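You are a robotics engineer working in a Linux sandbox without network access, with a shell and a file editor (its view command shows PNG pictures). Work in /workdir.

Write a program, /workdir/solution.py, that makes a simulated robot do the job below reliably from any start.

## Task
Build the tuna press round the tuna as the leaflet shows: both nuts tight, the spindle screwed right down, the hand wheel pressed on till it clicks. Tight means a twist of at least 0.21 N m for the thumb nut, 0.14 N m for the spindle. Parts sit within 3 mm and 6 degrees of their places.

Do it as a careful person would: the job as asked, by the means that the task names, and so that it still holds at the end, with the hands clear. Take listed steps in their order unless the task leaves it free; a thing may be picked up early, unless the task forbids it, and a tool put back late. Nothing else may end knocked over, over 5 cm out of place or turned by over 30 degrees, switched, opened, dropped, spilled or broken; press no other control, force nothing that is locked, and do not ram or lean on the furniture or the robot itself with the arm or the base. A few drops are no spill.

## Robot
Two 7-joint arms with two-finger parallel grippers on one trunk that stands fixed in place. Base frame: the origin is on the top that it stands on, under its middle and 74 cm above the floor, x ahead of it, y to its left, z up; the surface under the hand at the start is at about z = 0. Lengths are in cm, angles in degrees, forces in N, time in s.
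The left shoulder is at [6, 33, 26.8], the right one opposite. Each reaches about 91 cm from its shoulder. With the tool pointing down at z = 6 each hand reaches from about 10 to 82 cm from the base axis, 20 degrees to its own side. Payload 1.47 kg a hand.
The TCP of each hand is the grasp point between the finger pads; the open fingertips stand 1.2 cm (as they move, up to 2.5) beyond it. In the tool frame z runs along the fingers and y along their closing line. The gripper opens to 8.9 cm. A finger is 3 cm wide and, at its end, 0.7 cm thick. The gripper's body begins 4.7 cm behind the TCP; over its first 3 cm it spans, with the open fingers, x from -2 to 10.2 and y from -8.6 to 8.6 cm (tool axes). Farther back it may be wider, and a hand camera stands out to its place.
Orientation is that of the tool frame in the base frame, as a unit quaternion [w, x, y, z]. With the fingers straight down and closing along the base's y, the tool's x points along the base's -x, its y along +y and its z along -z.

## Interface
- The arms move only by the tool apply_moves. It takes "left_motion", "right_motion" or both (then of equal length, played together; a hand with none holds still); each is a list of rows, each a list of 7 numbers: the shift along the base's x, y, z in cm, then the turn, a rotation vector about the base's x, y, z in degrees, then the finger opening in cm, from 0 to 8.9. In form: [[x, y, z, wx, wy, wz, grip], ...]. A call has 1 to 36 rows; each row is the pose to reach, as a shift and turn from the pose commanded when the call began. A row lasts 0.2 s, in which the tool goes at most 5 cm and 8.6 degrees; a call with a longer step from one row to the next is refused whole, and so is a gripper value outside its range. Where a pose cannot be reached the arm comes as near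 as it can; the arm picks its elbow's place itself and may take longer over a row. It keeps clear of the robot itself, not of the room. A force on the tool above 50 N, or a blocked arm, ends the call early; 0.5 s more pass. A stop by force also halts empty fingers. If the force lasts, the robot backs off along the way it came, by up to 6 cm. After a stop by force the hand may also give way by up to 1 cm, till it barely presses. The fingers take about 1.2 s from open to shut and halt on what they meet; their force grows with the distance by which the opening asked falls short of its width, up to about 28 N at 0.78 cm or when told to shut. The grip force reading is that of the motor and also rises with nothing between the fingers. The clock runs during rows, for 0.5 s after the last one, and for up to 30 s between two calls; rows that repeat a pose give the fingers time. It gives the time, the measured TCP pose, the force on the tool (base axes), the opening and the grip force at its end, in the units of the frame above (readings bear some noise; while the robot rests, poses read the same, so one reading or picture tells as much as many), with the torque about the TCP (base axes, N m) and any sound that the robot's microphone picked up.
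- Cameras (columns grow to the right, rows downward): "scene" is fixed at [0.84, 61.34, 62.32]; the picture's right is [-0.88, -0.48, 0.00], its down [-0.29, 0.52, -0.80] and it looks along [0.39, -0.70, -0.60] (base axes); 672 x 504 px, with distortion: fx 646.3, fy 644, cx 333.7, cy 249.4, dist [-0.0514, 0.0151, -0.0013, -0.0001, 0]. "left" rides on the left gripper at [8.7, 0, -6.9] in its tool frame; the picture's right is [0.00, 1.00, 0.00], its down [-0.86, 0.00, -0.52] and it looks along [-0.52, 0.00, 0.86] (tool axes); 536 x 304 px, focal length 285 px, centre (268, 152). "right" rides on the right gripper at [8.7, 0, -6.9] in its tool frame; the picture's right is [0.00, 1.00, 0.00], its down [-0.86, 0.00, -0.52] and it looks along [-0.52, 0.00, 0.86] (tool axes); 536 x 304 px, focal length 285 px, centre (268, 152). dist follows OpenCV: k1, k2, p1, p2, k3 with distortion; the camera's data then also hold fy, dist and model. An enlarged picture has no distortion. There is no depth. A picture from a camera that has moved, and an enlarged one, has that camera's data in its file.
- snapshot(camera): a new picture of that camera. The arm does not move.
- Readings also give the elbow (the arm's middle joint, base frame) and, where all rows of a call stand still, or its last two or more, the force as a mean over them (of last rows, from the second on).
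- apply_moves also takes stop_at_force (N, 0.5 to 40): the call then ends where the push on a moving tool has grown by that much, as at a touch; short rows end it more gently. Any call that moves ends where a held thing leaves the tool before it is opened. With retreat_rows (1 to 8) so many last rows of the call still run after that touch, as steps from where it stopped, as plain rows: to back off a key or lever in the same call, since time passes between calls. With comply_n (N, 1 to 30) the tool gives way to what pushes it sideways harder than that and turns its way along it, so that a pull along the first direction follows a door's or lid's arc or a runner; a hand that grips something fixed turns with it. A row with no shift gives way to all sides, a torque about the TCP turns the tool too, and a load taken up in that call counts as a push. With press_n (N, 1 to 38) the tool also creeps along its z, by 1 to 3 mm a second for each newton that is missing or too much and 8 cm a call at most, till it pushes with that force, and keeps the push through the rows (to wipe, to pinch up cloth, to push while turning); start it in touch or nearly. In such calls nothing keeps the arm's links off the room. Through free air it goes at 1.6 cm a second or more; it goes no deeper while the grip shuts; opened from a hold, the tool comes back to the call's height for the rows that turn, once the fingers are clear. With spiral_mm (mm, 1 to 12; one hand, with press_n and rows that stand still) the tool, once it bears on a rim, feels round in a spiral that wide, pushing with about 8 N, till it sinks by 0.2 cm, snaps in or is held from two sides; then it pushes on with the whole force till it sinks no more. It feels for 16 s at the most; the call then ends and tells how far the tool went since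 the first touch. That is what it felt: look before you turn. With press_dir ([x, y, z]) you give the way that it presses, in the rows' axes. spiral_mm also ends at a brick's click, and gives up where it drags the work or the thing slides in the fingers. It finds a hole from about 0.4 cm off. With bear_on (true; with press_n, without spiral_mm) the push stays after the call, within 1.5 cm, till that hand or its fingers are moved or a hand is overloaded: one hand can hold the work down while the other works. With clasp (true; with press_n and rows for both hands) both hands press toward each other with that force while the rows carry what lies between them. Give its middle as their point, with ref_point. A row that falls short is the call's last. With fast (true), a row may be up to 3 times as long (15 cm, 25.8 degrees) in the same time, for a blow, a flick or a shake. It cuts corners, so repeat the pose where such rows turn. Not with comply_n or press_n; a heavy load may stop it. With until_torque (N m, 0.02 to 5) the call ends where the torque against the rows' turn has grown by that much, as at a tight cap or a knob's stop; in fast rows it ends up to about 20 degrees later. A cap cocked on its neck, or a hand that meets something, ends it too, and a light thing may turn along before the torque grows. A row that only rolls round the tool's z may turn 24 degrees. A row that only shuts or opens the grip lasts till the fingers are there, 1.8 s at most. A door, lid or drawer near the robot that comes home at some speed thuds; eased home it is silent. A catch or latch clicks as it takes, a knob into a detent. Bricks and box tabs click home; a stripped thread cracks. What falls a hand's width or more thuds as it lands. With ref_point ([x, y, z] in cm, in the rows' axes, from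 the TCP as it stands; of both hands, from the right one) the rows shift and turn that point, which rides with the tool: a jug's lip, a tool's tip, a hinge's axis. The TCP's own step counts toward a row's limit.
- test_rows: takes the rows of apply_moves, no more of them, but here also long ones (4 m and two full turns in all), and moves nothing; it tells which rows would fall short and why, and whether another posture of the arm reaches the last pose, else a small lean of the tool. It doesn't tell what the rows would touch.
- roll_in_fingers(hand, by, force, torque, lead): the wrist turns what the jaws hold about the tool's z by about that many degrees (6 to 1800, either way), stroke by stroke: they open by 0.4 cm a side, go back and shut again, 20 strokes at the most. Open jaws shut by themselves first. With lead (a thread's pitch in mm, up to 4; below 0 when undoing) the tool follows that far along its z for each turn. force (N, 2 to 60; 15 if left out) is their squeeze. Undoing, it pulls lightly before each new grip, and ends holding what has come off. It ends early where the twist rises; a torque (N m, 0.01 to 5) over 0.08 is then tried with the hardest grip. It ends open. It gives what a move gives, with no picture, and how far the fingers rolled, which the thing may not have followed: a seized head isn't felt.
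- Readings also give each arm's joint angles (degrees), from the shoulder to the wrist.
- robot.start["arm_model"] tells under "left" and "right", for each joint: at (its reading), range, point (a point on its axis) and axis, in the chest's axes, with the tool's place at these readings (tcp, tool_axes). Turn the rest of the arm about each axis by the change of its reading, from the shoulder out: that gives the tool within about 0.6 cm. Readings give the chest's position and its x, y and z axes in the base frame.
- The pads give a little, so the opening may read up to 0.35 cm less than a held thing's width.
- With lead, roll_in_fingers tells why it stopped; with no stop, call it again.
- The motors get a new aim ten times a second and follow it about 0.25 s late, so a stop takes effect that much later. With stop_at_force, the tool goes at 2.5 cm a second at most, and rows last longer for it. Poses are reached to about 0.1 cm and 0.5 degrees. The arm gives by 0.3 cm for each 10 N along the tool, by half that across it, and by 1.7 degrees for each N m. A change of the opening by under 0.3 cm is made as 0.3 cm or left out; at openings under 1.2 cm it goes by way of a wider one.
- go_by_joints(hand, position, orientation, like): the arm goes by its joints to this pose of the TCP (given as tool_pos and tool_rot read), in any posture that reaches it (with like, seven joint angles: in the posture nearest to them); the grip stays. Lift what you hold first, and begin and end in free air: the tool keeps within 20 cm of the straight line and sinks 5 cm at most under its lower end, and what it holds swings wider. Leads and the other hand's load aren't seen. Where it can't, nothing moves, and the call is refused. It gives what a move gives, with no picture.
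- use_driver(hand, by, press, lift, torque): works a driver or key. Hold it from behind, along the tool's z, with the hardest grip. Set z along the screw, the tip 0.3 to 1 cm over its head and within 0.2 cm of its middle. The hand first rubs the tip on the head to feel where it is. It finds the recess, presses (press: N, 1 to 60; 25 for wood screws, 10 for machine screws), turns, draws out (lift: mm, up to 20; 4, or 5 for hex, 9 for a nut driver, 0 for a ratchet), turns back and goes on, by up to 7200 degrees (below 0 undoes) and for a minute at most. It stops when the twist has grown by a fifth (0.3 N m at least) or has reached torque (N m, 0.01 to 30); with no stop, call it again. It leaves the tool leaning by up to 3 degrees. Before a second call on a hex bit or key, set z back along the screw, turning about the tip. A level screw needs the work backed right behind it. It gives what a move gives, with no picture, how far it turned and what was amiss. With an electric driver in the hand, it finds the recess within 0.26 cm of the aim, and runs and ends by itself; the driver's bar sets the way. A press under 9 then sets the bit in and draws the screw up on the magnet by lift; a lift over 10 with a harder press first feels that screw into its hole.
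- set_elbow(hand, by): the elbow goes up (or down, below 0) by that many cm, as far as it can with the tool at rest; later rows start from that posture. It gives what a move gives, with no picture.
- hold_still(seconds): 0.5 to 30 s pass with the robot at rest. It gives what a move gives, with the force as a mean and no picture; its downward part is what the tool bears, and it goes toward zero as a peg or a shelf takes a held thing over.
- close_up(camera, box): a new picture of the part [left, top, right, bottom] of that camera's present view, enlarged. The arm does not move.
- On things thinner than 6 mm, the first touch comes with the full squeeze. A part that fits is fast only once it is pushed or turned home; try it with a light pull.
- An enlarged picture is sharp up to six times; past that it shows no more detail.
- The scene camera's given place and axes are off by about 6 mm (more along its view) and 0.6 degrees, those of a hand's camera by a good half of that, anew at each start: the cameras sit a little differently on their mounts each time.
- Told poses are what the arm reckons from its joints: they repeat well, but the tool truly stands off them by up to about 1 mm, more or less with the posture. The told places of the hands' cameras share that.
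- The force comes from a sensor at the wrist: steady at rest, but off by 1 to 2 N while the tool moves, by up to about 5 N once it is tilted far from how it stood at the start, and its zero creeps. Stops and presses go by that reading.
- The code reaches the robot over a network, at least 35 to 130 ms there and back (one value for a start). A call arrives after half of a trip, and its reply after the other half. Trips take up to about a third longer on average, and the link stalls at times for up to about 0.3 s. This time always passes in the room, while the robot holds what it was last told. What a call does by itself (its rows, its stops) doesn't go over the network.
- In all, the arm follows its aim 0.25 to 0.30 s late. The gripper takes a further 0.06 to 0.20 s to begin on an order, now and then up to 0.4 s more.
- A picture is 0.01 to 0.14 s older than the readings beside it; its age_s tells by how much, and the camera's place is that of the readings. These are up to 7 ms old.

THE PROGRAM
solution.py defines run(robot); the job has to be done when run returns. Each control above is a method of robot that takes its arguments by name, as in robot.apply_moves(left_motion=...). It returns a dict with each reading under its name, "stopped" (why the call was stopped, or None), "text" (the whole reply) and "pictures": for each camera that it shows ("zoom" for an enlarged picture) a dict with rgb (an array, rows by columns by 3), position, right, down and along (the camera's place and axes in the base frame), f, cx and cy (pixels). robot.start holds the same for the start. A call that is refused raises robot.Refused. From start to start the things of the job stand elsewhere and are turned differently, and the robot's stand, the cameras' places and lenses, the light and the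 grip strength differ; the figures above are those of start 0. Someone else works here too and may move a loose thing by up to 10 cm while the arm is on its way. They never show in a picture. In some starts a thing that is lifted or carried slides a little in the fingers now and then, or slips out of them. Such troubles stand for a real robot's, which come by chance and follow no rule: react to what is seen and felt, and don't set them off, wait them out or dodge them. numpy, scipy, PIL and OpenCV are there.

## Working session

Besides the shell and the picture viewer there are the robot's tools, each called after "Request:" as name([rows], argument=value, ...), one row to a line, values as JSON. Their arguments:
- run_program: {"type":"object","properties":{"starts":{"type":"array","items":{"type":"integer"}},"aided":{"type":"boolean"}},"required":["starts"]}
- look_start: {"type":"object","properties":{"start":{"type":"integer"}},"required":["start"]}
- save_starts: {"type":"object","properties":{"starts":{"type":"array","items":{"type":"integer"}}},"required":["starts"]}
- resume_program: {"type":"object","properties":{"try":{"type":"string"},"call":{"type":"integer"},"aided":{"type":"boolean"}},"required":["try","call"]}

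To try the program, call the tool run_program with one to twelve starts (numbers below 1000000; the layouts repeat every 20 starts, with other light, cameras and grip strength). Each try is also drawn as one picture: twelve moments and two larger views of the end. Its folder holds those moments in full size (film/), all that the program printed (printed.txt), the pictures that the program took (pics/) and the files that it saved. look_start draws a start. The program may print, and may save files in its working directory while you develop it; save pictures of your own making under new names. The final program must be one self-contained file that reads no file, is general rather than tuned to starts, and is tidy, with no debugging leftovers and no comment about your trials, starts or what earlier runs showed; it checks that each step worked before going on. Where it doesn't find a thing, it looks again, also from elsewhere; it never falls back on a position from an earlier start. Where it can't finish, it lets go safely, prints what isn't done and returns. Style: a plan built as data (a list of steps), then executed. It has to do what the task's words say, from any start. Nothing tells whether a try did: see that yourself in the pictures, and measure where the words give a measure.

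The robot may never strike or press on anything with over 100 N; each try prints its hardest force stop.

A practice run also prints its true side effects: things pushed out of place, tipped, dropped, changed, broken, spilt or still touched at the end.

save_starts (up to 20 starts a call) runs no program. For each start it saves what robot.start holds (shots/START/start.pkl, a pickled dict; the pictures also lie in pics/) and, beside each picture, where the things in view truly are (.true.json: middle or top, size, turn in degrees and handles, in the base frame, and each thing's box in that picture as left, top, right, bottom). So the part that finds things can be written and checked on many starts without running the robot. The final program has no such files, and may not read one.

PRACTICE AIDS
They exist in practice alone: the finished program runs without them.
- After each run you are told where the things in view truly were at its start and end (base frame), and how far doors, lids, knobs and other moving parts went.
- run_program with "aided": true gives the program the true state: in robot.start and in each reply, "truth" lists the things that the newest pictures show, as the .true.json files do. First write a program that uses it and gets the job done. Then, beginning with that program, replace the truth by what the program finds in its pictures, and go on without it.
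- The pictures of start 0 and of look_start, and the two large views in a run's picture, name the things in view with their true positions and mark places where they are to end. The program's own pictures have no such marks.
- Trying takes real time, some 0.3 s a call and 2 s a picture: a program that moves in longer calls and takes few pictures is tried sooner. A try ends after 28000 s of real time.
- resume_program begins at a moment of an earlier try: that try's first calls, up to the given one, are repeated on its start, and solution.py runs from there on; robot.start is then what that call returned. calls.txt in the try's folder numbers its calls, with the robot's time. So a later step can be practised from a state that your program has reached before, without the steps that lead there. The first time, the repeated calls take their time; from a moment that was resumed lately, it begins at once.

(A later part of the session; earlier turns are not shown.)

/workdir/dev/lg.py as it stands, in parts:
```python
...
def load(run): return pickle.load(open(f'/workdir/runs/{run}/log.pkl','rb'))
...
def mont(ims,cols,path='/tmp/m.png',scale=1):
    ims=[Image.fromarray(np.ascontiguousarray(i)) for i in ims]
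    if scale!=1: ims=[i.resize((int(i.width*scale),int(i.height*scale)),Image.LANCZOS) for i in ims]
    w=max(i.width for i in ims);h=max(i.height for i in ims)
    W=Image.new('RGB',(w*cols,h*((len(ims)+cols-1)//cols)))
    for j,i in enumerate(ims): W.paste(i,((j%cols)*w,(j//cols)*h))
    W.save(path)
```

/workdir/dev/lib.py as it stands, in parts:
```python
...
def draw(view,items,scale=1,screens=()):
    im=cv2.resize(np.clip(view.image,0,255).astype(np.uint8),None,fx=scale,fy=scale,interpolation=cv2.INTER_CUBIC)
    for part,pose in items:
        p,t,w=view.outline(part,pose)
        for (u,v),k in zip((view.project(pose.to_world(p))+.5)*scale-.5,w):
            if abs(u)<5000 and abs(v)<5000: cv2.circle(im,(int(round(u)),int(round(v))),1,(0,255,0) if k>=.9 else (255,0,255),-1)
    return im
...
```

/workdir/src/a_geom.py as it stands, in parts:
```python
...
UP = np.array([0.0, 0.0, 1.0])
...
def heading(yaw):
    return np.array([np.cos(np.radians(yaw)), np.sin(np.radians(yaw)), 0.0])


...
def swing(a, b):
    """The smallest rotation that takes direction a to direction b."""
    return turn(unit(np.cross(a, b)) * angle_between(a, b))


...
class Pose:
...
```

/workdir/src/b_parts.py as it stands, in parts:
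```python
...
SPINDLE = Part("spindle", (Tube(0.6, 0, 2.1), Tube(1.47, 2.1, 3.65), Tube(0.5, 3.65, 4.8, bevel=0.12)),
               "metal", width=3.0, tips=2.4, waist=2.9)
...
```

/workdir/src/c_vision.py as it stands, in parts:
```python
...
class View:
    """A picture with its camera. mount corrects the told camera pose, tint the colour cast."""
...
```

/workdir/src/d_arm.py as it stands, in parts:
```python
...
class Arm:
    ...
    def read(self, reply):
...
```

```bash
cd /workdir; sed -n 270,520p src/g_job.py; cat dev/logger.py
```

```text
            arm.move(arm.aim.shifted(-min(arm.pose.pos[2] - goal.pos[2] + 0.15, 35 * pace) * UP), step=pace, stop_at_force=2.5)
            note('  lower', arm.pose.pos - goal.pos, arm.force - free, arm.stopped)
            if arm.pose.pos[2] - goal.pos[2] < 0.12:
                return
            if not arm.stopped:
                continue
            arm.move(arm.aim.shifted(-pace * UP), rest=3)
            push = arm.force - free
            sideways = push * [1, 1, 0]
            note('  push', arm.pose.pos - goal.pos, push, arm.torque)
            if np.linalg.norm(push) < 1.2:
                continue
            if meets and deepest == np.inf:
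                self.look_in_hand(arm)
                goal = self.resting(grip, spot)
            gap = arm.pose.pos[2] - goal.pos[2]
            if push[2] > 1.2 and (gap < 0.2 or not meets):
                return
            if gap < meets - 0.3 or gap < deepest - 0.04 and np.linalg.norm(sideways) > 0.7:
                arm.move(arm.aim.shifted(pace * UP + 0.015 * sideways + 0.03 * unit(sideways)))
            else:
                offset = next(offsets, None)
                if offset is None:
                    break
                arm.move(arm.aim.shifted(0.4 * UP))
                arm.move(goal.shifted((gap + 0.3) * UP + turn(goal.yaw * UP) @ [*offset, 0]), rest=1)
            deepest = min(deepest, gap)
        raise Trouble(f"the {part.name} does not go down")

    def let_go(self, arm):
        thing, arm.load = arm.load, None
        thing.pose = arm.pose @ arm.held
        arm.go(grip=arm.width + 1.0)

    def back_off(self, arm, thing):
        """Lifts the open hand clear of the thing."""
        top = thing.pose.to_world(thing.part.skin)[:, 2].max()
        arm.go(arm.aim.shifted((top + 3 - arm.pose.to_world(arm.shape())[:, 2].min()) * UP), step=1.0)

    def put_back(self, arm):
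        """Sets the held thing down where it was taken."""
        thing = arm.load
        self.travel(arm, self.taken_at.shifted(3 * UP))
        arm.feel_to(self.taken_at, 0.12, 2.5)
        self.let_go(arm)
        self.back_off(arm, thing)

    def relocate(self, thing, grip):
        """Sets the thing down again, turned or in another place, so that it is easier to take."""
        in_holder = thing.part is SPINDLE and grip.hold.tilt != 0
        if self.fetch(thing, grip):
            self.lower(grip, grip.spot, CUP.z1 - CUP.z0 if in_holder else 0.0)
            self.let_go(grip.arm)
            self.back_off(grip.arm, thing)

    def reach_round(self, arm, thing, yaw):
        """Brings the open fingers round a part that stands in the press; from above, unless they are there."""
        part = thing.part
        pose = Pose(thing.pose.to_world((part.tips + fingertips(part.width)) * UP), pointing_down(yaw))
        if np.linalg.norm(pose.pos - arm.aim.pos) > 1.5 or abs(wrap(yaw - arm.aim.yaw)) > 5:
            arm.go(grip=part.width + 1.6)
            self.travel(arm, pose.shifted((part.height - part.tips + 1) * UP))
        if not arm.feel_to(pose, 0.2, 2.5):
            raise Trouble(f"the fingers meet the {part.name}")

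    def centre(self, arm, thing, yaw):
        """Pushes a soft part to the middle by closing the fingers lightly on it."""
        self.reach_round(arm, thing, yaw)
        arm.go(grip=thing.part.width - 0.3)
        arm.go(grip=thing.part.width + 1.0)

    def screw(self, arm, step, thing):
        """Turns the part down its thread till it is tight."""
        self.reach_round(arm, thing, arm.aim.yaw)
        start, depth = arm.pose.pos[2], thing.pose.pos[2] - step.home + 0.3
        for _ in range(6):
            turns = min(2.0, 10 * (depth - start + arm.pose.pos[2]) / step.lead)
            if turns < 0.1:
                break
            reply = arm.read(self.robot.roll_in_fingers(hand=arm.side, by=float(360 * turns), force=15, torque=step.torque, lead=step.lead))
            arm.aim, arm.grip = arm.pose, arm.opening
            note('  roll', start - arm.pose.pos[2], reply['stopped'], [l[:150] for l in reply['text'].split('\n') if not l.startswith(('left', 'right', 'chest', 'time', 'stopped'))])
            if "torque asked" in arm.stopped:
                return arm.go(grip=step.part.width + 1.0)
        raise Trouble(f"the {step.part.name} does not come tight")

    def press_on(self, arm, thing):
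        """Presses on the middle of the thing with closed fingers, harder and harder till it clicks."""
        top = thing.pose.to_world(thing.part.height * UP)
        arm.go(grip=0)
        arm.go(Pose(top + (fingertips(0) + 0.6) * UP, arm.aim.rot), step=1.0)
        arm.move(arm.aim.shifted(-2 * UP), step=0.2, stop_at_force=3)
        for force in (8, 16, 24, 30, 34, 38):
            heard = arm.move(press_n=force, rest=8).get("heard")
            note('  press', force, arm.pose.pos, arm.force, heard, arm.stopped)
            if heard or arm.stopped:
                break
        arm.move(arm.aim.shifted(7 * UP), step=1.5, rest=2)
        arm.aim = arm.pose
        arm.go(grip=WIDE_OPEN)
        if not heard:
            raise Trouble("the hand wheel does not click")

    def seat_of(self, step):
        """Where the step's part is to rest, in the frame of the press."""
        base = next((other.seat.pos for other in self.bench.things if other.part is step.over), [0, step.y, 0])
        return np.array([base[0], base[1], step.rests])

    def build_in(self, step, thing, grip):
        if self.fetch(thing, grip):
            self.lower(grip, grip.spot, step.meets - step.rests, step.soft)
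            self.let_go(grip.arm)
            thing.pose = Pose(grip.spot, turn(thing.pose.yaw * UP))
            self.finish(grip.arm, step, thing)

    def finish(self, arm, step, thing):
        """Does what is left once the part rests on its seat, and checks the result."""
        if step.lead:
            self.screw(arm, step, thing)
        if step.part is TUNA:
            self.centre(arm, thing, arm.aim.yaw + (-90 if arm.aim.yaw > 0 else 90))
        self.back_off(arm, thing)
        if step.home and not step.lead:
            self.press_on(arm, thing)
        thing.pose = Pose(thing.pose.pos * [1, 1, 0] + (step.home or step.rests) * UP, thing.pose.rot)
        self.inspect(arm, thing)

    def inspect(self, arm, thing):
        """Checks by a close look, from several sides if need be, that the part sits where it should."""
        for yaw in (None, *arm.yaws):
            if yaw is not None:
                self.bring(arm, Pose(thing.pose.to_world((thing.part.height + 6) * UP), arm.press.rot @ pointing_down(yaw)))
            seen = self.look_at(arm, thing, 0.8)
            if seen and seen.lean < 5 and np.linalg.norm(seen.pos - thing.pose.pos) < 0.35:
                thing.pose, thing.seat = seen, arm.press.inverse() @ seen
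                note('SEAT', thing.part.name, thing.seat.pos)
                return
        raise Trouble(f"the {thing.part.name} is not in its place")

    def find_on_press(self, arm, step, thing):
        """Looks from two sides for a part that was let go over its seat. True if it rests on that."""
        part, views = thing.part, []
        seat = Pose(arm.press.to_world(self.seat_of(step)), arm.press.rot @ turn(90 * UP))
        arm.go(grip=WIDE_OPEN)
        thing.pose = seat.shifted((step.meets - step.rests) * (part is not SPACER) * UP)
        for yaw in arm.yaws:
            self.bring(arm, Pose(thing.pose.to_world((part.height + 7) * UP), arm.press.rot @ pointing_down(yaw)))
            views.append(arm.view_of(seat.to_world(part.skin), 2.5))
            views[-1].screens += self.bench.screens(thing)
            views[-1].by_colour = 0.5
        heights = np.arange((step.home or step.rests) - step.rests, thing.pose.pos[2] - step.rests + 0.3, 0.12)
        shifts = (grid([0, 0], 1.5, 0.15) + heights[:, None, None] * UP).reshape(-1, 3)
        poses = [Pose(seat.pos, turn(spin * UP) @ seat.rot) for spin in range(0, 45 if part is WHEEL else 1, 5)]
        score, pose = max((best_match(views, part, poses, chunk, 0.1) for chunk in np.array_split(shifts, len(heights))), key=lambda found: found[0])
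        off = pose.pos - seat.pos
        note('on press', part.name, score, off, view=views[-1], show=(part, pose))
        thing.pose = pose if score > 1.2 * part.clear else None
        if thing.pose and np.hypot(*off[:2]) < (1.0 if part is TUNA else 0.35) and off[2] < 0.3:
            thing.pose = Pose(seat.pos + min(off[2], 0) * UP, pose.rot)
            return True
        return False

    # ------------------------------------------------------------------------ the steps

    def advance(self, step, thing):
        """Does the next thing that brings the part nearer to its seat."""
        if thing.pose is None:
            return self.search(thing)
        if thing.pose.lean > TOPPLED:
            grip = self.planner.for_turning(thing, thing) or self.planner.for_freeing(thing)
        else:
            grip = self.planner.for_building_in(thing, self.seat_of(step), step.lead > 0)
            if grip:
                return self.build_in(step, thing, grip)
            grip = self.planner.for_shifting(thing)
        if grip is None:
            raise Hopeless(f"neither hand gets at the {thing.part.name}")
        self.relocate(thing, grip)

    def recover(self, step, thing, trouble):
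        """Frees the hand after trouble, and finishes the step if the part has come to rest on its seat."""
        grip, arm = self.grip, self.grip.arm
        if arm.load and not isinstance(trouble, Slipped):
            self.planner.failed.append(grip)
            return self.put_back(arm)
        if isinstance(trouble, Refused):
            return
        thing.fallen |= arm.load is not None
        thing.pose = arm.load = None
        arm.go(grip=max(arm.grip, grip.hold.width + 1))
        arm.move(arm.aim.shifted(-4 * arm.aim.axis), step=1.0)
        if np.hypot(*(arm.press.to_local(arm.pose.pos) - self.seat_of(step))[:2]) < 4:
            if self.find_on_press(arm, step, thing):
                if step.part is TUNA:
                    self.centre(arm, thing, arm.aim.yaw)
                self.finish(arm, step, thing)

    def carry_out(self, step):
        loose = [thing for thing in self.bench.things if thing.part is step.part and thing.seat is None]
        thing, trouble = min(loose, key=lambda thing: thing.pose.lean if thing.pose else 360), None
        for _ in range(ATTEMPTS):
            try:
                if trouble and self.grip:
                    self.recover(step, thing, trouble)
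                else:
                    self.advance(step, thing)
                self.grip = trouble = None
            except Hopeless:
                raise
            except Trouble as error:
                note('TROUBLE', error, loud=True)
                trouble = error
            if thing.seat:
                self.planner.failed.clear()
                return self.done.append(step)
        raise Trouble(f"the {step.part.name} could not be built in")

    def withdraw(self):
        """Sets down what is still held and takes both hands away."""
        for arm in sorted(self.arms, key=lambda arm: arm.parked):
            try:
                if arm.load:
                    self.put_back(arm)
                if self.bench:
                    self.park(arm)
            except Trouble as trouble:
                print(f"The {arm.side} hand stays where it is: {trouble}.")



def run(robot):
    job = Job(robot)
    try:
        job.take_stock()
        for step in PLAN:
            job.carry_out(step)
        print("The press is built.")
    except Trouble as trouble:
        print(f"Stopped because {trouble}. Not built in:", ", ".join(step.part.name for step in PLAN[len(job.done):]))
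    job.withdraw()


_LOG = []; _PICS = [0]
def note(*a, view=None, show=None, loud=False):
    def f(x):
        if isinstance(x, np.ndarray): return '[' + ' '.join(f'{v:.2f}' for v in x.ravel()) + ']'
        if isinstance(x, (float, np.floating)): return f'{x:.2f}'
        return (str(x)[:22] if str(x).startswith('stopped in') else str(x))
    line = f'{len(_LOG) - 1:4d} ' + ' '.join(f(x) for x in a)
    if view is not None:
        im = np.clip(view.image, 0, 255).astype(np.uint8).copy()
        if show:
            p, t, w = view.outline(*show)
            for (u, v), k in zip(view.project(show[1].to_world(p)), w):
                if abs(u) < 5000 and abs(v) < 5000: cv2.circle(im, (int(round(u)), int(round(v))), 1, (0, 255, 0) if k >= .9 else (255, 0, 255), -1)
        cv2.imwrite(f'v{len(_LOG) - 1:04d}.jpg', im[..., ::-1])
    open('dbg.txt', 'a').write(line + '\n')
    if loud: print(line[:200])


class _Log:
    """dev only: records every call"""
    def __init__(s, robot):
        import pickle
        s._r = robot; s.Refused = robot.Refused; s.log = _LOG; s.start = robot.start
        if 'arm_model' not in s.start:
            st = dict(robot.hold_still(seconds=0.5)); st['arm_model'] = pickle.load(open('/workdir/shots/0/start.pkl', 'rb'))['arm_model']; s.start = st
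        s.log.append(('start', {}, s.start)); s.tag = ''
    def __getattr__(s, name):
        f = getattr(s._r, name)
        def call(**kw):
            r = f(**kw)
            s.log.append((name, dict(kw, tag=s.tag), r))
            odd = [l[:120] for l in r.get('text', '').split('\n') if any(w in l for w in ('leant', 'hardest', 'blocked', 'heard', 'short', 'overload'))]
            if odd and name != 'test_rows': note('  !!', name, odd, loud=any('leant' in l or 'hardest' in l for l in odd))
            return r
        return call
    def save(s):
        import pickle
        pickle.dump(s.log, open('log.pkl', 'wb'))
_run = run
def run(robot):
    import time
    t = time.time(); lg = _Log(robot)
    try: _run(lg)
    finally: lg.save(); print('real s', round(time.time() - t), 'calls', len(lg.log))
```

```bash
cd /workdir; cat dev/lg.py dev/lib.py dev/t21.py dev/t22.py dev/t19.py dev/mv.py
```

```text
import pickle, numpy as np, glob
from PIL import Image
def load(run): return pickle.load(open(f'/workdir/runs/{run}/log.pkl','rb'))
def pics(log,tag=None):
    out=[]; last={}
    for i,(n,kw,r) in enumerate(log):
        if n in('close_up','snapshot') and (tag is None or kw.get('tag','').startswith(tag)):
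            p=dict(list(r['pictures'].values())[0]); p['side']=kw['camera']; p['truth']=r.get('truth'); p['i']=i; p['tag']=kw.get('tag'); p['state']=last; out.append(p)
        if 'left_tool_pos' in r: last=r
    return out
def mont(ims,cols,path='/tmp/m.png',scale=1):
    ims=[Image.fromarray(np.ascontiguousarray(i)) for i in ims]
    if scale!=1: ims=[i.resize((int(i.width*scale),int(i.height*scale)),Image.LANCZOS) for i in ims]
    w=max(i.width for i in ims);h=max(i.height for i in ims)
    W=Image.new('RGB',(w*cols,h*((len(ims)+cols-1)//cols)))
    for j,i in enumerate(ims): W.paste(i,((j%cols)*w,(j//cols)*h))
    W.save(path)
import sys; sys.path.insert(0,'/workdir/dev')
import glob as _g
def note(*a,**k): pass
for _f in sorted(_g.glob('/workdir/src/*.py')): exec(compile(open(_f).read(),_f,'exec'))
from lg import *
np.set_printoptions(suppress=True,linewidth=200,precision=2)
NAMES={'drip dish':DISH,'drain block':BLOCK,'cake of tuna':TUNA,'perforated sleeve':SLEEVE,'plunger':PLUNGER,'bridge bar':BRIDGE,'spacer tube':SPACER,'thumb nut':NUT,'spindle':SPINDLE,'hand wheel':WHEEL}
def draw(view,items,scale=1,screens=()):
    im=cv2.resize(np.clip(view.image,0,255).astype(np.uint8),None,fx=scale,fy=scale,interpolation=cv2.INTER_CUBIC)
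    for part,pose in items:
        p,t,w=view.outline(part,pose)
        for (u,v),k in zip((view.project(pose.to_world(p))+.5)*scale-.5,w):
            if abs(u)<5000 and abs(v)<5000: cv2.circle(im,(int(round(u)),int(round(v))),1,(0,255,0) if k>=.9 else (255,0,255),-1)
    return im
def all_truth(l):
    T=[]
    for _,_,r in l:
        for t in r.get('truth') or []:
            if not any(u['name']==t['name'] and np.linalg.norm(np.subtract(u['centre'],t['centre']))<1 for u in T): T.append(t)
    return T
def scene(s,_D={}):
    if not _D: _D.update(pickle.load(open('/workdir/dev/survey.pkl','rb')))
    d=_D[s]
    class Rb: start=d['start']
    mk=lambda p:View(p,d['mount'][p['side']],d['tint'][p['side']])
    return Bench(at(*d['C'],0),[Arm(Rb,'left'),Arm(Rb,'right')]),[mk(p) for p in d['survey']],d['T'],[mk(p) for p in d['spindle']]
# true in-hand pose at each look during a hold
from lib import *
import sys,re
inv={v.name:k for k,v in NAMES.items()}
def tool(r,sd):
    w,x,y,z=r[f'{sd}_tool_rot']; return Pose(np.array(r[f'{sd}_tool_pos']),Rotation.from_quat([x,y,z,w]).as_matrix())
for run in sys.argv[1:]:
    l=load(run); print('==',run)
    for line in open(f'/workdir/runs/{run}/dbg.txt'):
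        m=re.match(r'\s*(\d+) fetch (.*) (left|right) tilt (\S+)',line)
        if m: name,sd,tilt=m[2],m[3],m[4]
        m=re.match(r'\s*(\d+) look \D+ [\d.]+ \[(.*?)\]',line)
        if m: seen=np.array(m[2].split(),float); T=[t for t in l[int(m[1])][2]['truth'] if t['name']==inv[name]]; true0=min(T,key=lambda t:np.linalg.norm(t['centre']-seen)) if T else None
        m=re.match(r'\s*(\d+) gripped',line)
        if m: g=tool(l[int(m[1])][2],sd); nominal=g.to_local(seen)*[1,0,1]; t0=g.to_local(true0['centre'])
        m=re.match(r'\s*(\d+) in hand \D+(.*)',line)
        if m:
            i=int(m[1]); p=tool(l[i-1][2],sd); T=[t for t in l[i][2]['truth'] if t['name']==inv[name]]
            if not T: print(i,name,'no truth'); continue
            t=min(T,key=lambda t:np.linalg.norm(t['centre']-p.pos))
            print(i,name[-7:],sd[0],tilt,'seen-true',(nominal-t0)[[0,2]],'true-nominal',p.to_local(t['centre'])-nominal,'tilt',t['tilt'],'| fit',m[2].strip())
from lib import *
import sys,glob,os
for d in sorted(glob.glob('/workdir/runs/'+sys.argv[1]+'*')):
    run=os.path.basename(d); l=load(run)
    cy=float(re.search(r'calib left \[.*?\] \[(.*?)\]',open(d+'/dbg.txt').read())[1].split()[1]) if (re:=__import__('re')) else 0
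    R=[(i,r) for i,(n,k,r) in enumerate(l) if 'right_elbow' in r and i>1]
    m=min(R,key=lambda x:x[1]['right_elbow'][1])
    out=f"{run} wall {cy-61:.0f} min elbow gap {m[1]['right_elbow'][1]-cy+61:.1f}@{m[0]} J{np.round(m[1]['right_joint angles'][:4])}"
    for sd in('right','left'):
        J=np.array([r[sd+'_joint angles'] for i,r in R if i>6]); k=np.argmax(abs(J[:,2]))
        out+=f" | {sd[0]} maxJ4 {J[:,3].max():.0f} maxJ3 {J[k,2]:.0f}(J4 {J[k,3]:.0f})"
    print(out)
from lib import *
import sys
l=load(sys.argv[1]); sd=sys.argv[2]; prev=None
for i in range(int(sys.argv[3]),int(sys.argv[4])):
    n,kw,r=l[i]
    if f'{sd}_tool_pos' not in r: continue
    p=np.array(r[f'{sd}_tool_pos']); m=kw.get(f'{sd}_motion')
    print(i,n[:6],r['time_s'],p,'cmd',np.round(m[-1][:3],2) if m else kw.get('position') and np.round(kw['position'],2),len(m) if m else '','got',None if prev is None else (p-prev).round(2),'F',r[f'{sd}_ft_force'],r[f'{sd}_opening'],(r['stopped'] or '')[:110]); prev=p
import sys; sys.path.insert(0,'/workdir/dev')
from lg import *
# mv.py cols RUN:call ...
ims=[]
for a in sys.argv[2:]:
    r,cs=a.split(':')
    for c in cs.split(','): ims.append(np.array(Image.open(f'/workdir/runs/{r}/v{int(c):04d}.jpg')))
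mont(ims,int(sys.argv[1]))
```

```bash
cd /workdir; for s in 0 2 3 4 6 7 9 14; do echo "== $s"; grep -n -E "spindle" runs/018_start$s/dbg.txt | cut -c1-150 | head -14; done
```

```text
== 0
15:  71 spot spindle 0.49 [41.82 -19.70 2.67] 90.00
109: 323 fetch spindle right tilt 42 width 3.00 yaw 140.00 to [9.00 -17.00 1.20]
110: 329 look spindle 0.52 [41.52 -19.60 2.67] 90.00 -48.00
112: 340 in hand spindle 0.19 0.00 [0.00 0.00 0.18]
116: 346 in hand spindle 0.45 0.00 [0.00 0.00 -1.50]
117: 348 fetch spindle right tilt 0 width 3.00 yaw -27.35 to [-0.16 0.04 14.75]
118: 354 look spindle 0.40 [39.71 -24.86 3.25] 0.28 -49.85
120: 364 in hand spindle 0.40 0.35 [0.00 0.00 0.10]
125: 375 look spindle 0.55 [30.89 -7.97 15.60] 0.00 -67.42
126: 375 SEAT spindle [-0.02 0.01 13.20]
== 2
15:  71 spot spindle 0.64 [38.53 -17.00 2.67] 90.00
43: 150 still there spindle 0.64
123: 356 fetch spindle right tilt -35 width 3.00 yaw -20.00 to [9.00 -17.00 1.20]
124: 362 look spindle 0.25 [39.03 -16.90 2.67] 90.00 -16.00
125: 362 TROUBLE the spindle is not where it was
127: 388 spot spindle 0.54 [38.53 -17.25 2.67] 90.00
128: 388 fetch spindle right tilt -35 width 3.00 yaw -20.00 to [9.00 -17.00 1.20]
129: 393 look spindle 0.26 [38.83 -17.25 2.67] 90.00 -28.00
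130: 393 TROUBLE the spindle is not where it was
132: 419 spot spindle 0.50 [39.03 -17.50 2.67] 90.00
133: 419 fetch spindle right tilt 0.00 width 4.80 yaw 70.00 to [14.00 4.00 1.20]
134: 424 look spindle 0.69 [38.53 -17.60 2.67] 90.00 -24.00
135: 424 fetch spindle right tilt -35 width 3.00 yaw -24.00 to [9.00 -17.00 1.20]
136: 430 look spindle 0.27 [38.93 -17.30 2.67] 90.00 -28.00
== 3
15:  71 spot spindle 0.71 [36.28 -16.43 2.67] 90.00
36: 126 still there spindle 0.72
131: 381 fetch spindle right tilt -35 width 3.00 yaw 40.00 to [9.00 -17.00 1.20]
132: 387 look spindle 0.34 [36.98 -15.73 2.67] 90.00 -140.00
133: 387 fetch spindle left tilt -35 width 3.00 yaw -140.00 to [9.00 -17.00 1.20]
134: 394 look spindle 0.34 [35.98 -16.63 2.67] 90.00 44.00
135: 394 fetch spindle right tilt -35 width 3.00 yaw 44.00 to [9.00 -17.00 1.20]
136: 401 look spindle 0.27 [35.18 -16.03 2.67] 90.00 60.00
137: 401 TROUBLE the spindle is not where it was
139: 427 spot spindle 0.57 [36.28 -16.43 2.67] 90.00
140: 427 fetch spindle right tilt -35 width 3.00 yaw 40.00 to [9.00 -17.00 1.20]
141: 432 look spindle 0.33 [36.98 -15.73 2.67] 90.00 -140.00
142: 432 fetch spindle left tilt -35 width 3.00 yaw -140.00 to [9.00 -17.00 1.20]
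143: 439 look spindle 0.33 [36.48 -16.63 2.67] 90.00 44.00
== 4
15:  71 spot spindle 0.58 [26.49 -15.27 2.67] 90.00
114: 327 fetch spindle left tilt 0.00 width 2.94 yaw -120.00 to [14.03 13.97 1.20]
115: 332 look spindle 0.51 [26.39 -15.07 2.67] 90.00 52.00
119: 346 fetch spindle left tilt 50 width 3.00 yaw -120.10 to [9.00 -17.00 1.20]
120: 352 look spindle 0.30 [39.82 15.13 2.71] 89.74 59.90
121: 352 TROUBLE the spindle is not where it was
123: 377 spot spindle 0.28 [43.49 58.73 2.40] 0.00
124: 377 fetch spindle left tilt 0 width 3.00 yaw 112.64 to [0.04 0.10 14.75]
125: 383 look spindle 0.06 [42.89 57.53 2.40] 0.00 90.14
126: 383 TROUBLE the spindle is not where it was
128: 408 spot spindle 0.27 [44.74 57.73 2.40] 0.00
129: 408 fetch spindle left tilt 0 width 3.00 yaw 112.64 to [0.04 0.10 14.75]
130: 414 look spindle 0.05 [44.14 56.53 2.40] 0.00 90.14
131: 414 TROUBLE the spindle is not where it was
== 6
15:  71 spot spindle 0.78 [36.57 -23.23 2.67] 90.00
93: 301 still there spindle 0.77
126: 380 fetch spindle right tilt 0.00 width 1.00 yaw 20.00 to [13.99 -10.01 1.20]
127: 385 look spindle 0.42 [36.47 -23.03 2.67] 90.00 -160.00
131: 399 fetch spindle left tilt -35 width 3.00 yaw -160.19 to [9.00 -17.00 1.20]
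132: 406 look spindle 0.30 [41.09 -12.19 2.67] 89.91 -164.19
133: 406 TROUBLE the spindle is not where it was
135: 431 spot spindle 0.64 [40.57 -12.73 2.67] 90.00
136: 431 fetch spindle left tilt -35 width 3.00 yaw -160.00 to [9.00 -17.00 1.20]
137: 437 look spindle 0.31 [41.17 -12.23 2.67] 90.00 -164.00
138: 437 fetch spindle right tilt 0.00 width 2.94 yaw -164.00 to [13.99 -8.01 1.20]
139: 444 look spindle 0.26 [40.47 -12.83 2.67] 90.00 16.00
140: 444 TROUBLE the spindle is not where it was
142: 470 spot spindle 0.57 [39.82 -12.98 2.67] 90.00
== 7
15:  71 spot spindle 0.61 [35.27 -28.29 2.67] 90.00
119: 348 fetch spindle right tilt -35 width 3.00 yaw 0.00 to [9.00 -17.00 1.20]
120: 354 look spindle 0.33 [35.37 -27.99 2.67] 90.00 8.00
122: 365 in hand spindle 0.80 0.78 [0.00 0.00 0.06]
125: 370 fetch spindle right tilt 0 width 3.00 yaw 157.44 to [-0.01 0.16 14.75]
126: 376 look spindle 0.48 [39.94 -24.99 3.64] 0.02 119.94
128: 386 in hand spindle 0.55 0.51 [0.00 0.00 0.02]
133: 397 look spindle 0.55 [31.07 -7.96 15.60] 0.00 97.83
134: 397 SEAT spindle [0.09 -0.03 13.20]
== 9
15:  71 spot spindle 0.58 [40.51 -22.23 2.67] 90.00
103: 321 still there spindle 0.62
134: 397 fetch spindle right tilt 0.00 width 2.94 yaw -40.00 to [14.00 1.99 1.20]
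135: 402 look spindle 0.31 [40.21 -22.43 2.67] 90.00 136.00
139: 416 fetch spindle right tilt -35 width 3.00 yaw 139.76 to [9.00 -17.00 1.20]
140: 422 look spindle 0.32 [44.34 -5.94 2.64] 89.88 -36.24
141: 422 fetch spindle right tilt 0.00 width 2.94 yaw -36.24 to [14.00 1.99 1.20]
142: 428 look spindle 0.27 [45.54 -6.24 2.64] 89.88 139.76
143: 428 TROUBLE the spindle is not where it was
145: 454 spot spindle 0.58 [45.76 -6.23 2.67] 90.00
146: 454 fetch spindle right tilt -35 width 3.00 yaw 140.00 to [9.00 -17.00 1.20]
147: 459 look spindle 0.28 [44.56 -6.43 2.67] 90.00 -32.00
148: 459 TROUBLE the spindle is not where it was
150: 485 spot spindle 0.45 [45.76 -6.23 2.67] 90.00
== 14
15:  71 spot spindle 0.68 [32.99 -18.45 2.67] 90.00
108: 363 still there spindle 0.66
```

```bash
cd /workdir/dev; cat > t23.py <<'EOF'
# collect close looks of lying spindles
from lib import *
import re,glob,os,pickle
out=[]
for d in sorted(glob.glob('/workdir/runs/01[789]*')+glob.glob('/workdir/runs/02*')):
    run=os.path.basename(d)
    if not os.path.exists(d+'/log.pkl'): continue
    txt=open(d+'/dbg.txt').read(); l=load(run)
    cal={m[1]:np.array(m[2].split(),float) for m in re.finditer(r'calib (\w+) \[(.*?)\]',txt)}
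    for m in re.finditer(r'(\d+) look spindle ([\d.]+) \[(.*?)\] ([\d.]+) (\S+)',txt):
        i=int(m[1]); n,kw,r=l[i]
        T=[t for t in r.get('truth') or [] if t['name']=='spindle']
        if not T or T[0]['tilt']<60: continue
        out.append(dict(run=run,i=i,pic=r['pictures']['zoom'],side=kw['camera'],mount=cal[kw['camera']][3:],state=l[i-1][2],T=T[0],all=r['truth'],seen=(float(m[2]),np.array(m[3].split(),float),float(m[5]))))
pickle.dump(out,open('lying.pkl','wb'))
print(len(out)); print(out[0]['T'])
for o in out: print(o['run'],o['i'],o['T']['centre'],o['T'].get('turn'),o['T']['tilt'],o['seen'], np.round(o['pic']['along'],2))
EOF
OMP_NUM_THREADS=1 python t23.py
```

```text
46
{'name': 'spindle', 'centre': [41.6, -19.9, 2.7], 'size': [3.0, 3.0, 4.8], 'yaw': -138.0, 'tilt': 90, 'foot_top_z': [1.0, 4.4]}
017_start0 329 [41.6, -19.9, 2.7] None 90 (0.51, array([ 41.51, -19.59,   2.67]), -48.0) [-0.14  0.12 -0.98]
018_start0 329 [41.6, -19.9, 2.7] None 90 (0.52, array([ 41.52, -19.6 ,   2.67]), -48.0) [-0.14  0.12 -0.98]
018_start2 362 [38.4, -17.4, 2.7] None 90 (0.25, array([ 39.03, -16.9 ,   2.67]), -16.0) [-0.86  0.31 -0.41]
018_start2 393 [38.4, -17.4, 2.7] None 90 (0.26, array([ 38.83, -17.25,   2.67]), -28.0) [-0.86  0.31 -0.4 ]
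018_start2 424 [38.4, -17.4, 2.7] None 90 (0.69, array([ 38.53, -17.6 ,   2.67]), -24.0) [-0.18 -0.48 -0.86]
018_start2 430 [38.4, -17.4, 2.7] None 90 (0.27, array([ 38.93, -17.3 ,   2.67]), -28.0) [-0.83  0.37 -0.41]
018_start2 461 [38.4, -17.4, 2.7] None 90 (0.68, array([ 38.48, -17.5 ,   2.67]), -20.0) [-0.18 -0.48 -0.86]
018_start2 467 [38.4, -17.4, 2.7] None 90 (0.26, array([ 38.88, -17.4 ,   2.67]), -28.0) [-0.86  0.31 -0.41]
018_start2 498 [38.4, -17.4, 2.7] None 90 (0.67, array([ 38.43, -17.5 ,   2.67]), -20.0) [-0.18 -0.48 -0.86]
018_start2 504 [38.4, -17.4, 2.7] None 90 (0.24, array([ 38.83, -17.3 ,   2.67]), -28.0) [-0.86  0.31 -0.41]
018_start3 387 [36.4, -16.6, 2.7] None 90 (0.34, array([ 36.98, -15.73,   2.67]), -140.0) [-0.7  -0.59 -0.4 ]
018_start3 394 [36.4, -16.6, 2.7] None 90 (0.34, array([ 35.98, -16.63,   2.67]), 44.0) [ 0.7   0.59 -0.4 ]
018_start3 401 [36.4, -16.6, 2.7] None 90 (0.27, array([ 35.18, -16.03,   2.67]), 60.0) [-0.66 -0.63 -0.41]
018_start3 432 [36.4, -16.6, 2.7] None 90 (0.33, array([ 36.98, -15.73,   2.67]), -140.0) [-0.7  -0.59 -0.4 ]
018_start3 439 [36.4, -16.6, 2.7] None 90 (0.33, array([ 36.48, -16.63,   2.67]), 44.0) [ 0.7   0.59 -0.4 ]
018_start3 446 [36.4, -16.6, 2.7] None 90 (0.31, array([ 37.08, -15.43,   2.67]), -140.0) [-0.66 -0.63 -0.4 ]
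018_start3 453 [36.4, -16.6, 2.7] None 90 (0.34, array([ 36.18, -16.53,   2.67]), 44.0) [ 0.7   0.59 -0.4 ]
018_start3 460 [36.4, -16.6, 2.7] None 90 (0.27, array([ 34.98, -16.23,   2.67]), 64.0) [-0.66 -0.63 -0.41]
018_start3 492 [36.4, -16.6, 2.7] None 90 (0.35, array([ 36.13, -16.53,   2.67]), 44.0) [ 0.7   0.59 -0.41]
018_start3 499 [36.4, -16.6, 2.7] None 90 (0.28, array([ 35.73, -15.73,   2.67]), 52.0) [-0.66 -0.64 -0.41]
018_start3 531 [36.4, -16.6, 2.7] None 90 (0.34, array([ 36.43, -16.73,   2.67]), 44.0) [ 0.7   0.59 -0.4 ]
018_start3 538 [36.4, -16.6, 2.7] None 90 (0.31, array([ 37.03, -15.53,   2.67]), -140.0) [-0.66 -0.64 -0.4 ]
018_start4 332 [26.3, -15.1, 2.7] None 90 (0.51, array([ 26.39, -15.07,   2.67]), 52.0) [ 0.26  0.45 -0.86]
018_start4 352 [39.7, 15.4, 2.7] None 90 (0.3, array([39.82, 15.13,  2.71]), 59.9) [-0.16 -0.28 -0.95]
018_start4 383 [39.7, 15.4, 2.7] None 90 (0.06, array([42.89, 57.53,  2.4 ]), 90.14) [ 0.2  -0.48 -0.85]
018_start4 414 [39.7, 15.4, 2.7] None 90 (0.05, array([44.14, 56.53,  2.4 ]), 90.14) [ 0.2  -0.48 -0.85]
018_start4 499 [39.7, 15.4, 2.7] None 90 (0.21, array([20.74, -6.82,  5.67]), -88.0) [-0.16  0.9  -0.41]
018_start4 529 [39.7, 15.4, 2.7] None 90 (0.15, array([19.54, -0.37,  5.67]), -72.0) [ 0.51  0.09 -0.85]
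018_start6 385 [36.5, -23.0, 2.7] None 90 (0.42, array([ 36.47, -23.03,   2.67]), -160.0) [-0.49 -0.17 -0.86]
018_start6 406 [40.6, -12.8, 2.7] None 90 (0.3, array([ 41.09, -12.19,   2.67]), -164.19) [ 0.86  0.31 -0.4 ]
018_start6 437 [40.6, -12.8, 2.7] None 90 (0.31, array([ 41.17, -12.23,   2.67]), -164.0) [ 0.86  0.32 -0.4 ]
018_start6 444 [40.6, -12.8, 2.7] None 90 (0.26, array([ 40.47, -12.83,   2.67]), 16.0) [ 0.5   0.14 -0.86]
018_start6 475 [40.6, -12.8, 2.7] None 90 (0.29, array([ 40.62, -12.98,   2.67]), -152.0) [-0.48 -0.18 -0.86]
018_start6 507 [40.6, -12.8, 2.7] None 90 (0.31, array([ 41.07, -12.23,   2.67]), -164.0) [ 0.86  0.32 -0.4 ]
018_start6 514 [40.6, -12.8, 2.7] None 90 (0.28, array([ 40.47, -12.93,   2.67]), 20.0) [ 0.5   0.14 -0.85]
018_start6 545 [40.6, -12.8, 2.7] None 90 (0.29, array([ 40.62, -12.98,   2.67]), -152.0) [-0.48 -0.18 -0.86]
018_start7 354 [35.4, -28.2, 2.7] None 90 (0.33, array([ 35.37, -27.99,   2.67]), 8.0) [-0.92 -0.   -0.4 ]
018_start9 402 [40.4, -22.5, 2.7] None 90 (0.31, array([ 40.21, -22.43,   2.67]), 136.0) [-0.4   0.33 -0.86]
018_start9 422 [45.6, -6.3, 2.7] None 90 (0.32, array([44.34, -5.94,  2.64]), -36.24) [ 0.7  -0.59 -0.4 ]
018_start9 428 [45.6, -6.3, 2.7] None 90 (0.27, array([45.54, -6.24,  2.64]), 139.76) [-0.42  0.31 -0.86]
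018_start9 459 [45.6, -6.3, 2.7] None 90 (0.28, array([44.56, -6.43,  2.67]), -32.0) [ 0.7  -0.59 -0.4 ]
018_start9 490 [45.6, -6.3, 2.7] None 90 (0.28, array([44.56, -7.33,  2.67]), -24.0) [ 0.7  -0.59 -0.4 ]
018_start9 521 [45.6, -6.3, 2.7] None 90 (0.5, array([45.51, -6.13,  2.67]), 140.0) [-0.4   0.33 -0.85]
018_start9 527 [45.6, -6.3, 2.7] None 90 (0.3, array([44.31, -5.83,  2.67]), -36.0) [ 0.7  -0.59 -0.4 ]
018_start9 558 [45.6, -6.3, 2.7] None 90 (0.49, array([45.51, -6.13,  2.67]), 140.0) [-0.4   0.33 -0.86]
018_start9 564 [45.6, -6.3, 2.7] None 90 (0.3, array([44.51, -7.33,  2.67]), -24.0) [ 0.7  -0.59 -0.4 ]
```

```bash
cd /workdir/dev; cat > t24.py <<'EOF'
from lib import *
import pickle
L=pickle.load(open('lying.pkl','rb'))
def truepose(T):
    rot=swing(UP,heading(T['yaw']+90)); c=np.array(T['centre'],float); c[2]=1.2+1.47
    return Pose(c-rot@SPINDLE.middle,rot)
def mk(o):
    v=View(o['pic'],o['mount'],np.ones(3)); return v
if __name__=='__main__':
    sel=[o for o in L if (o['run'][4:],o['i']) in [('start0',329),('start2',362),('start2',424),('start3',394),('start4',332),('start4',352),('start6',385),('start6',444),('start6',475),('start9',402),('start9',428),('start9',521)] and o['run'][:3]=='018']
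    ims=[]
    for o in sel:
        v=mk(o); im=draw(v,[(SPINDLE,truepose(o['T']))]); ims.append(im)
    mont(ims,3)
EOF
OMP_NUM_THREADS=1 python t24.py
```

```text
(no output)
```

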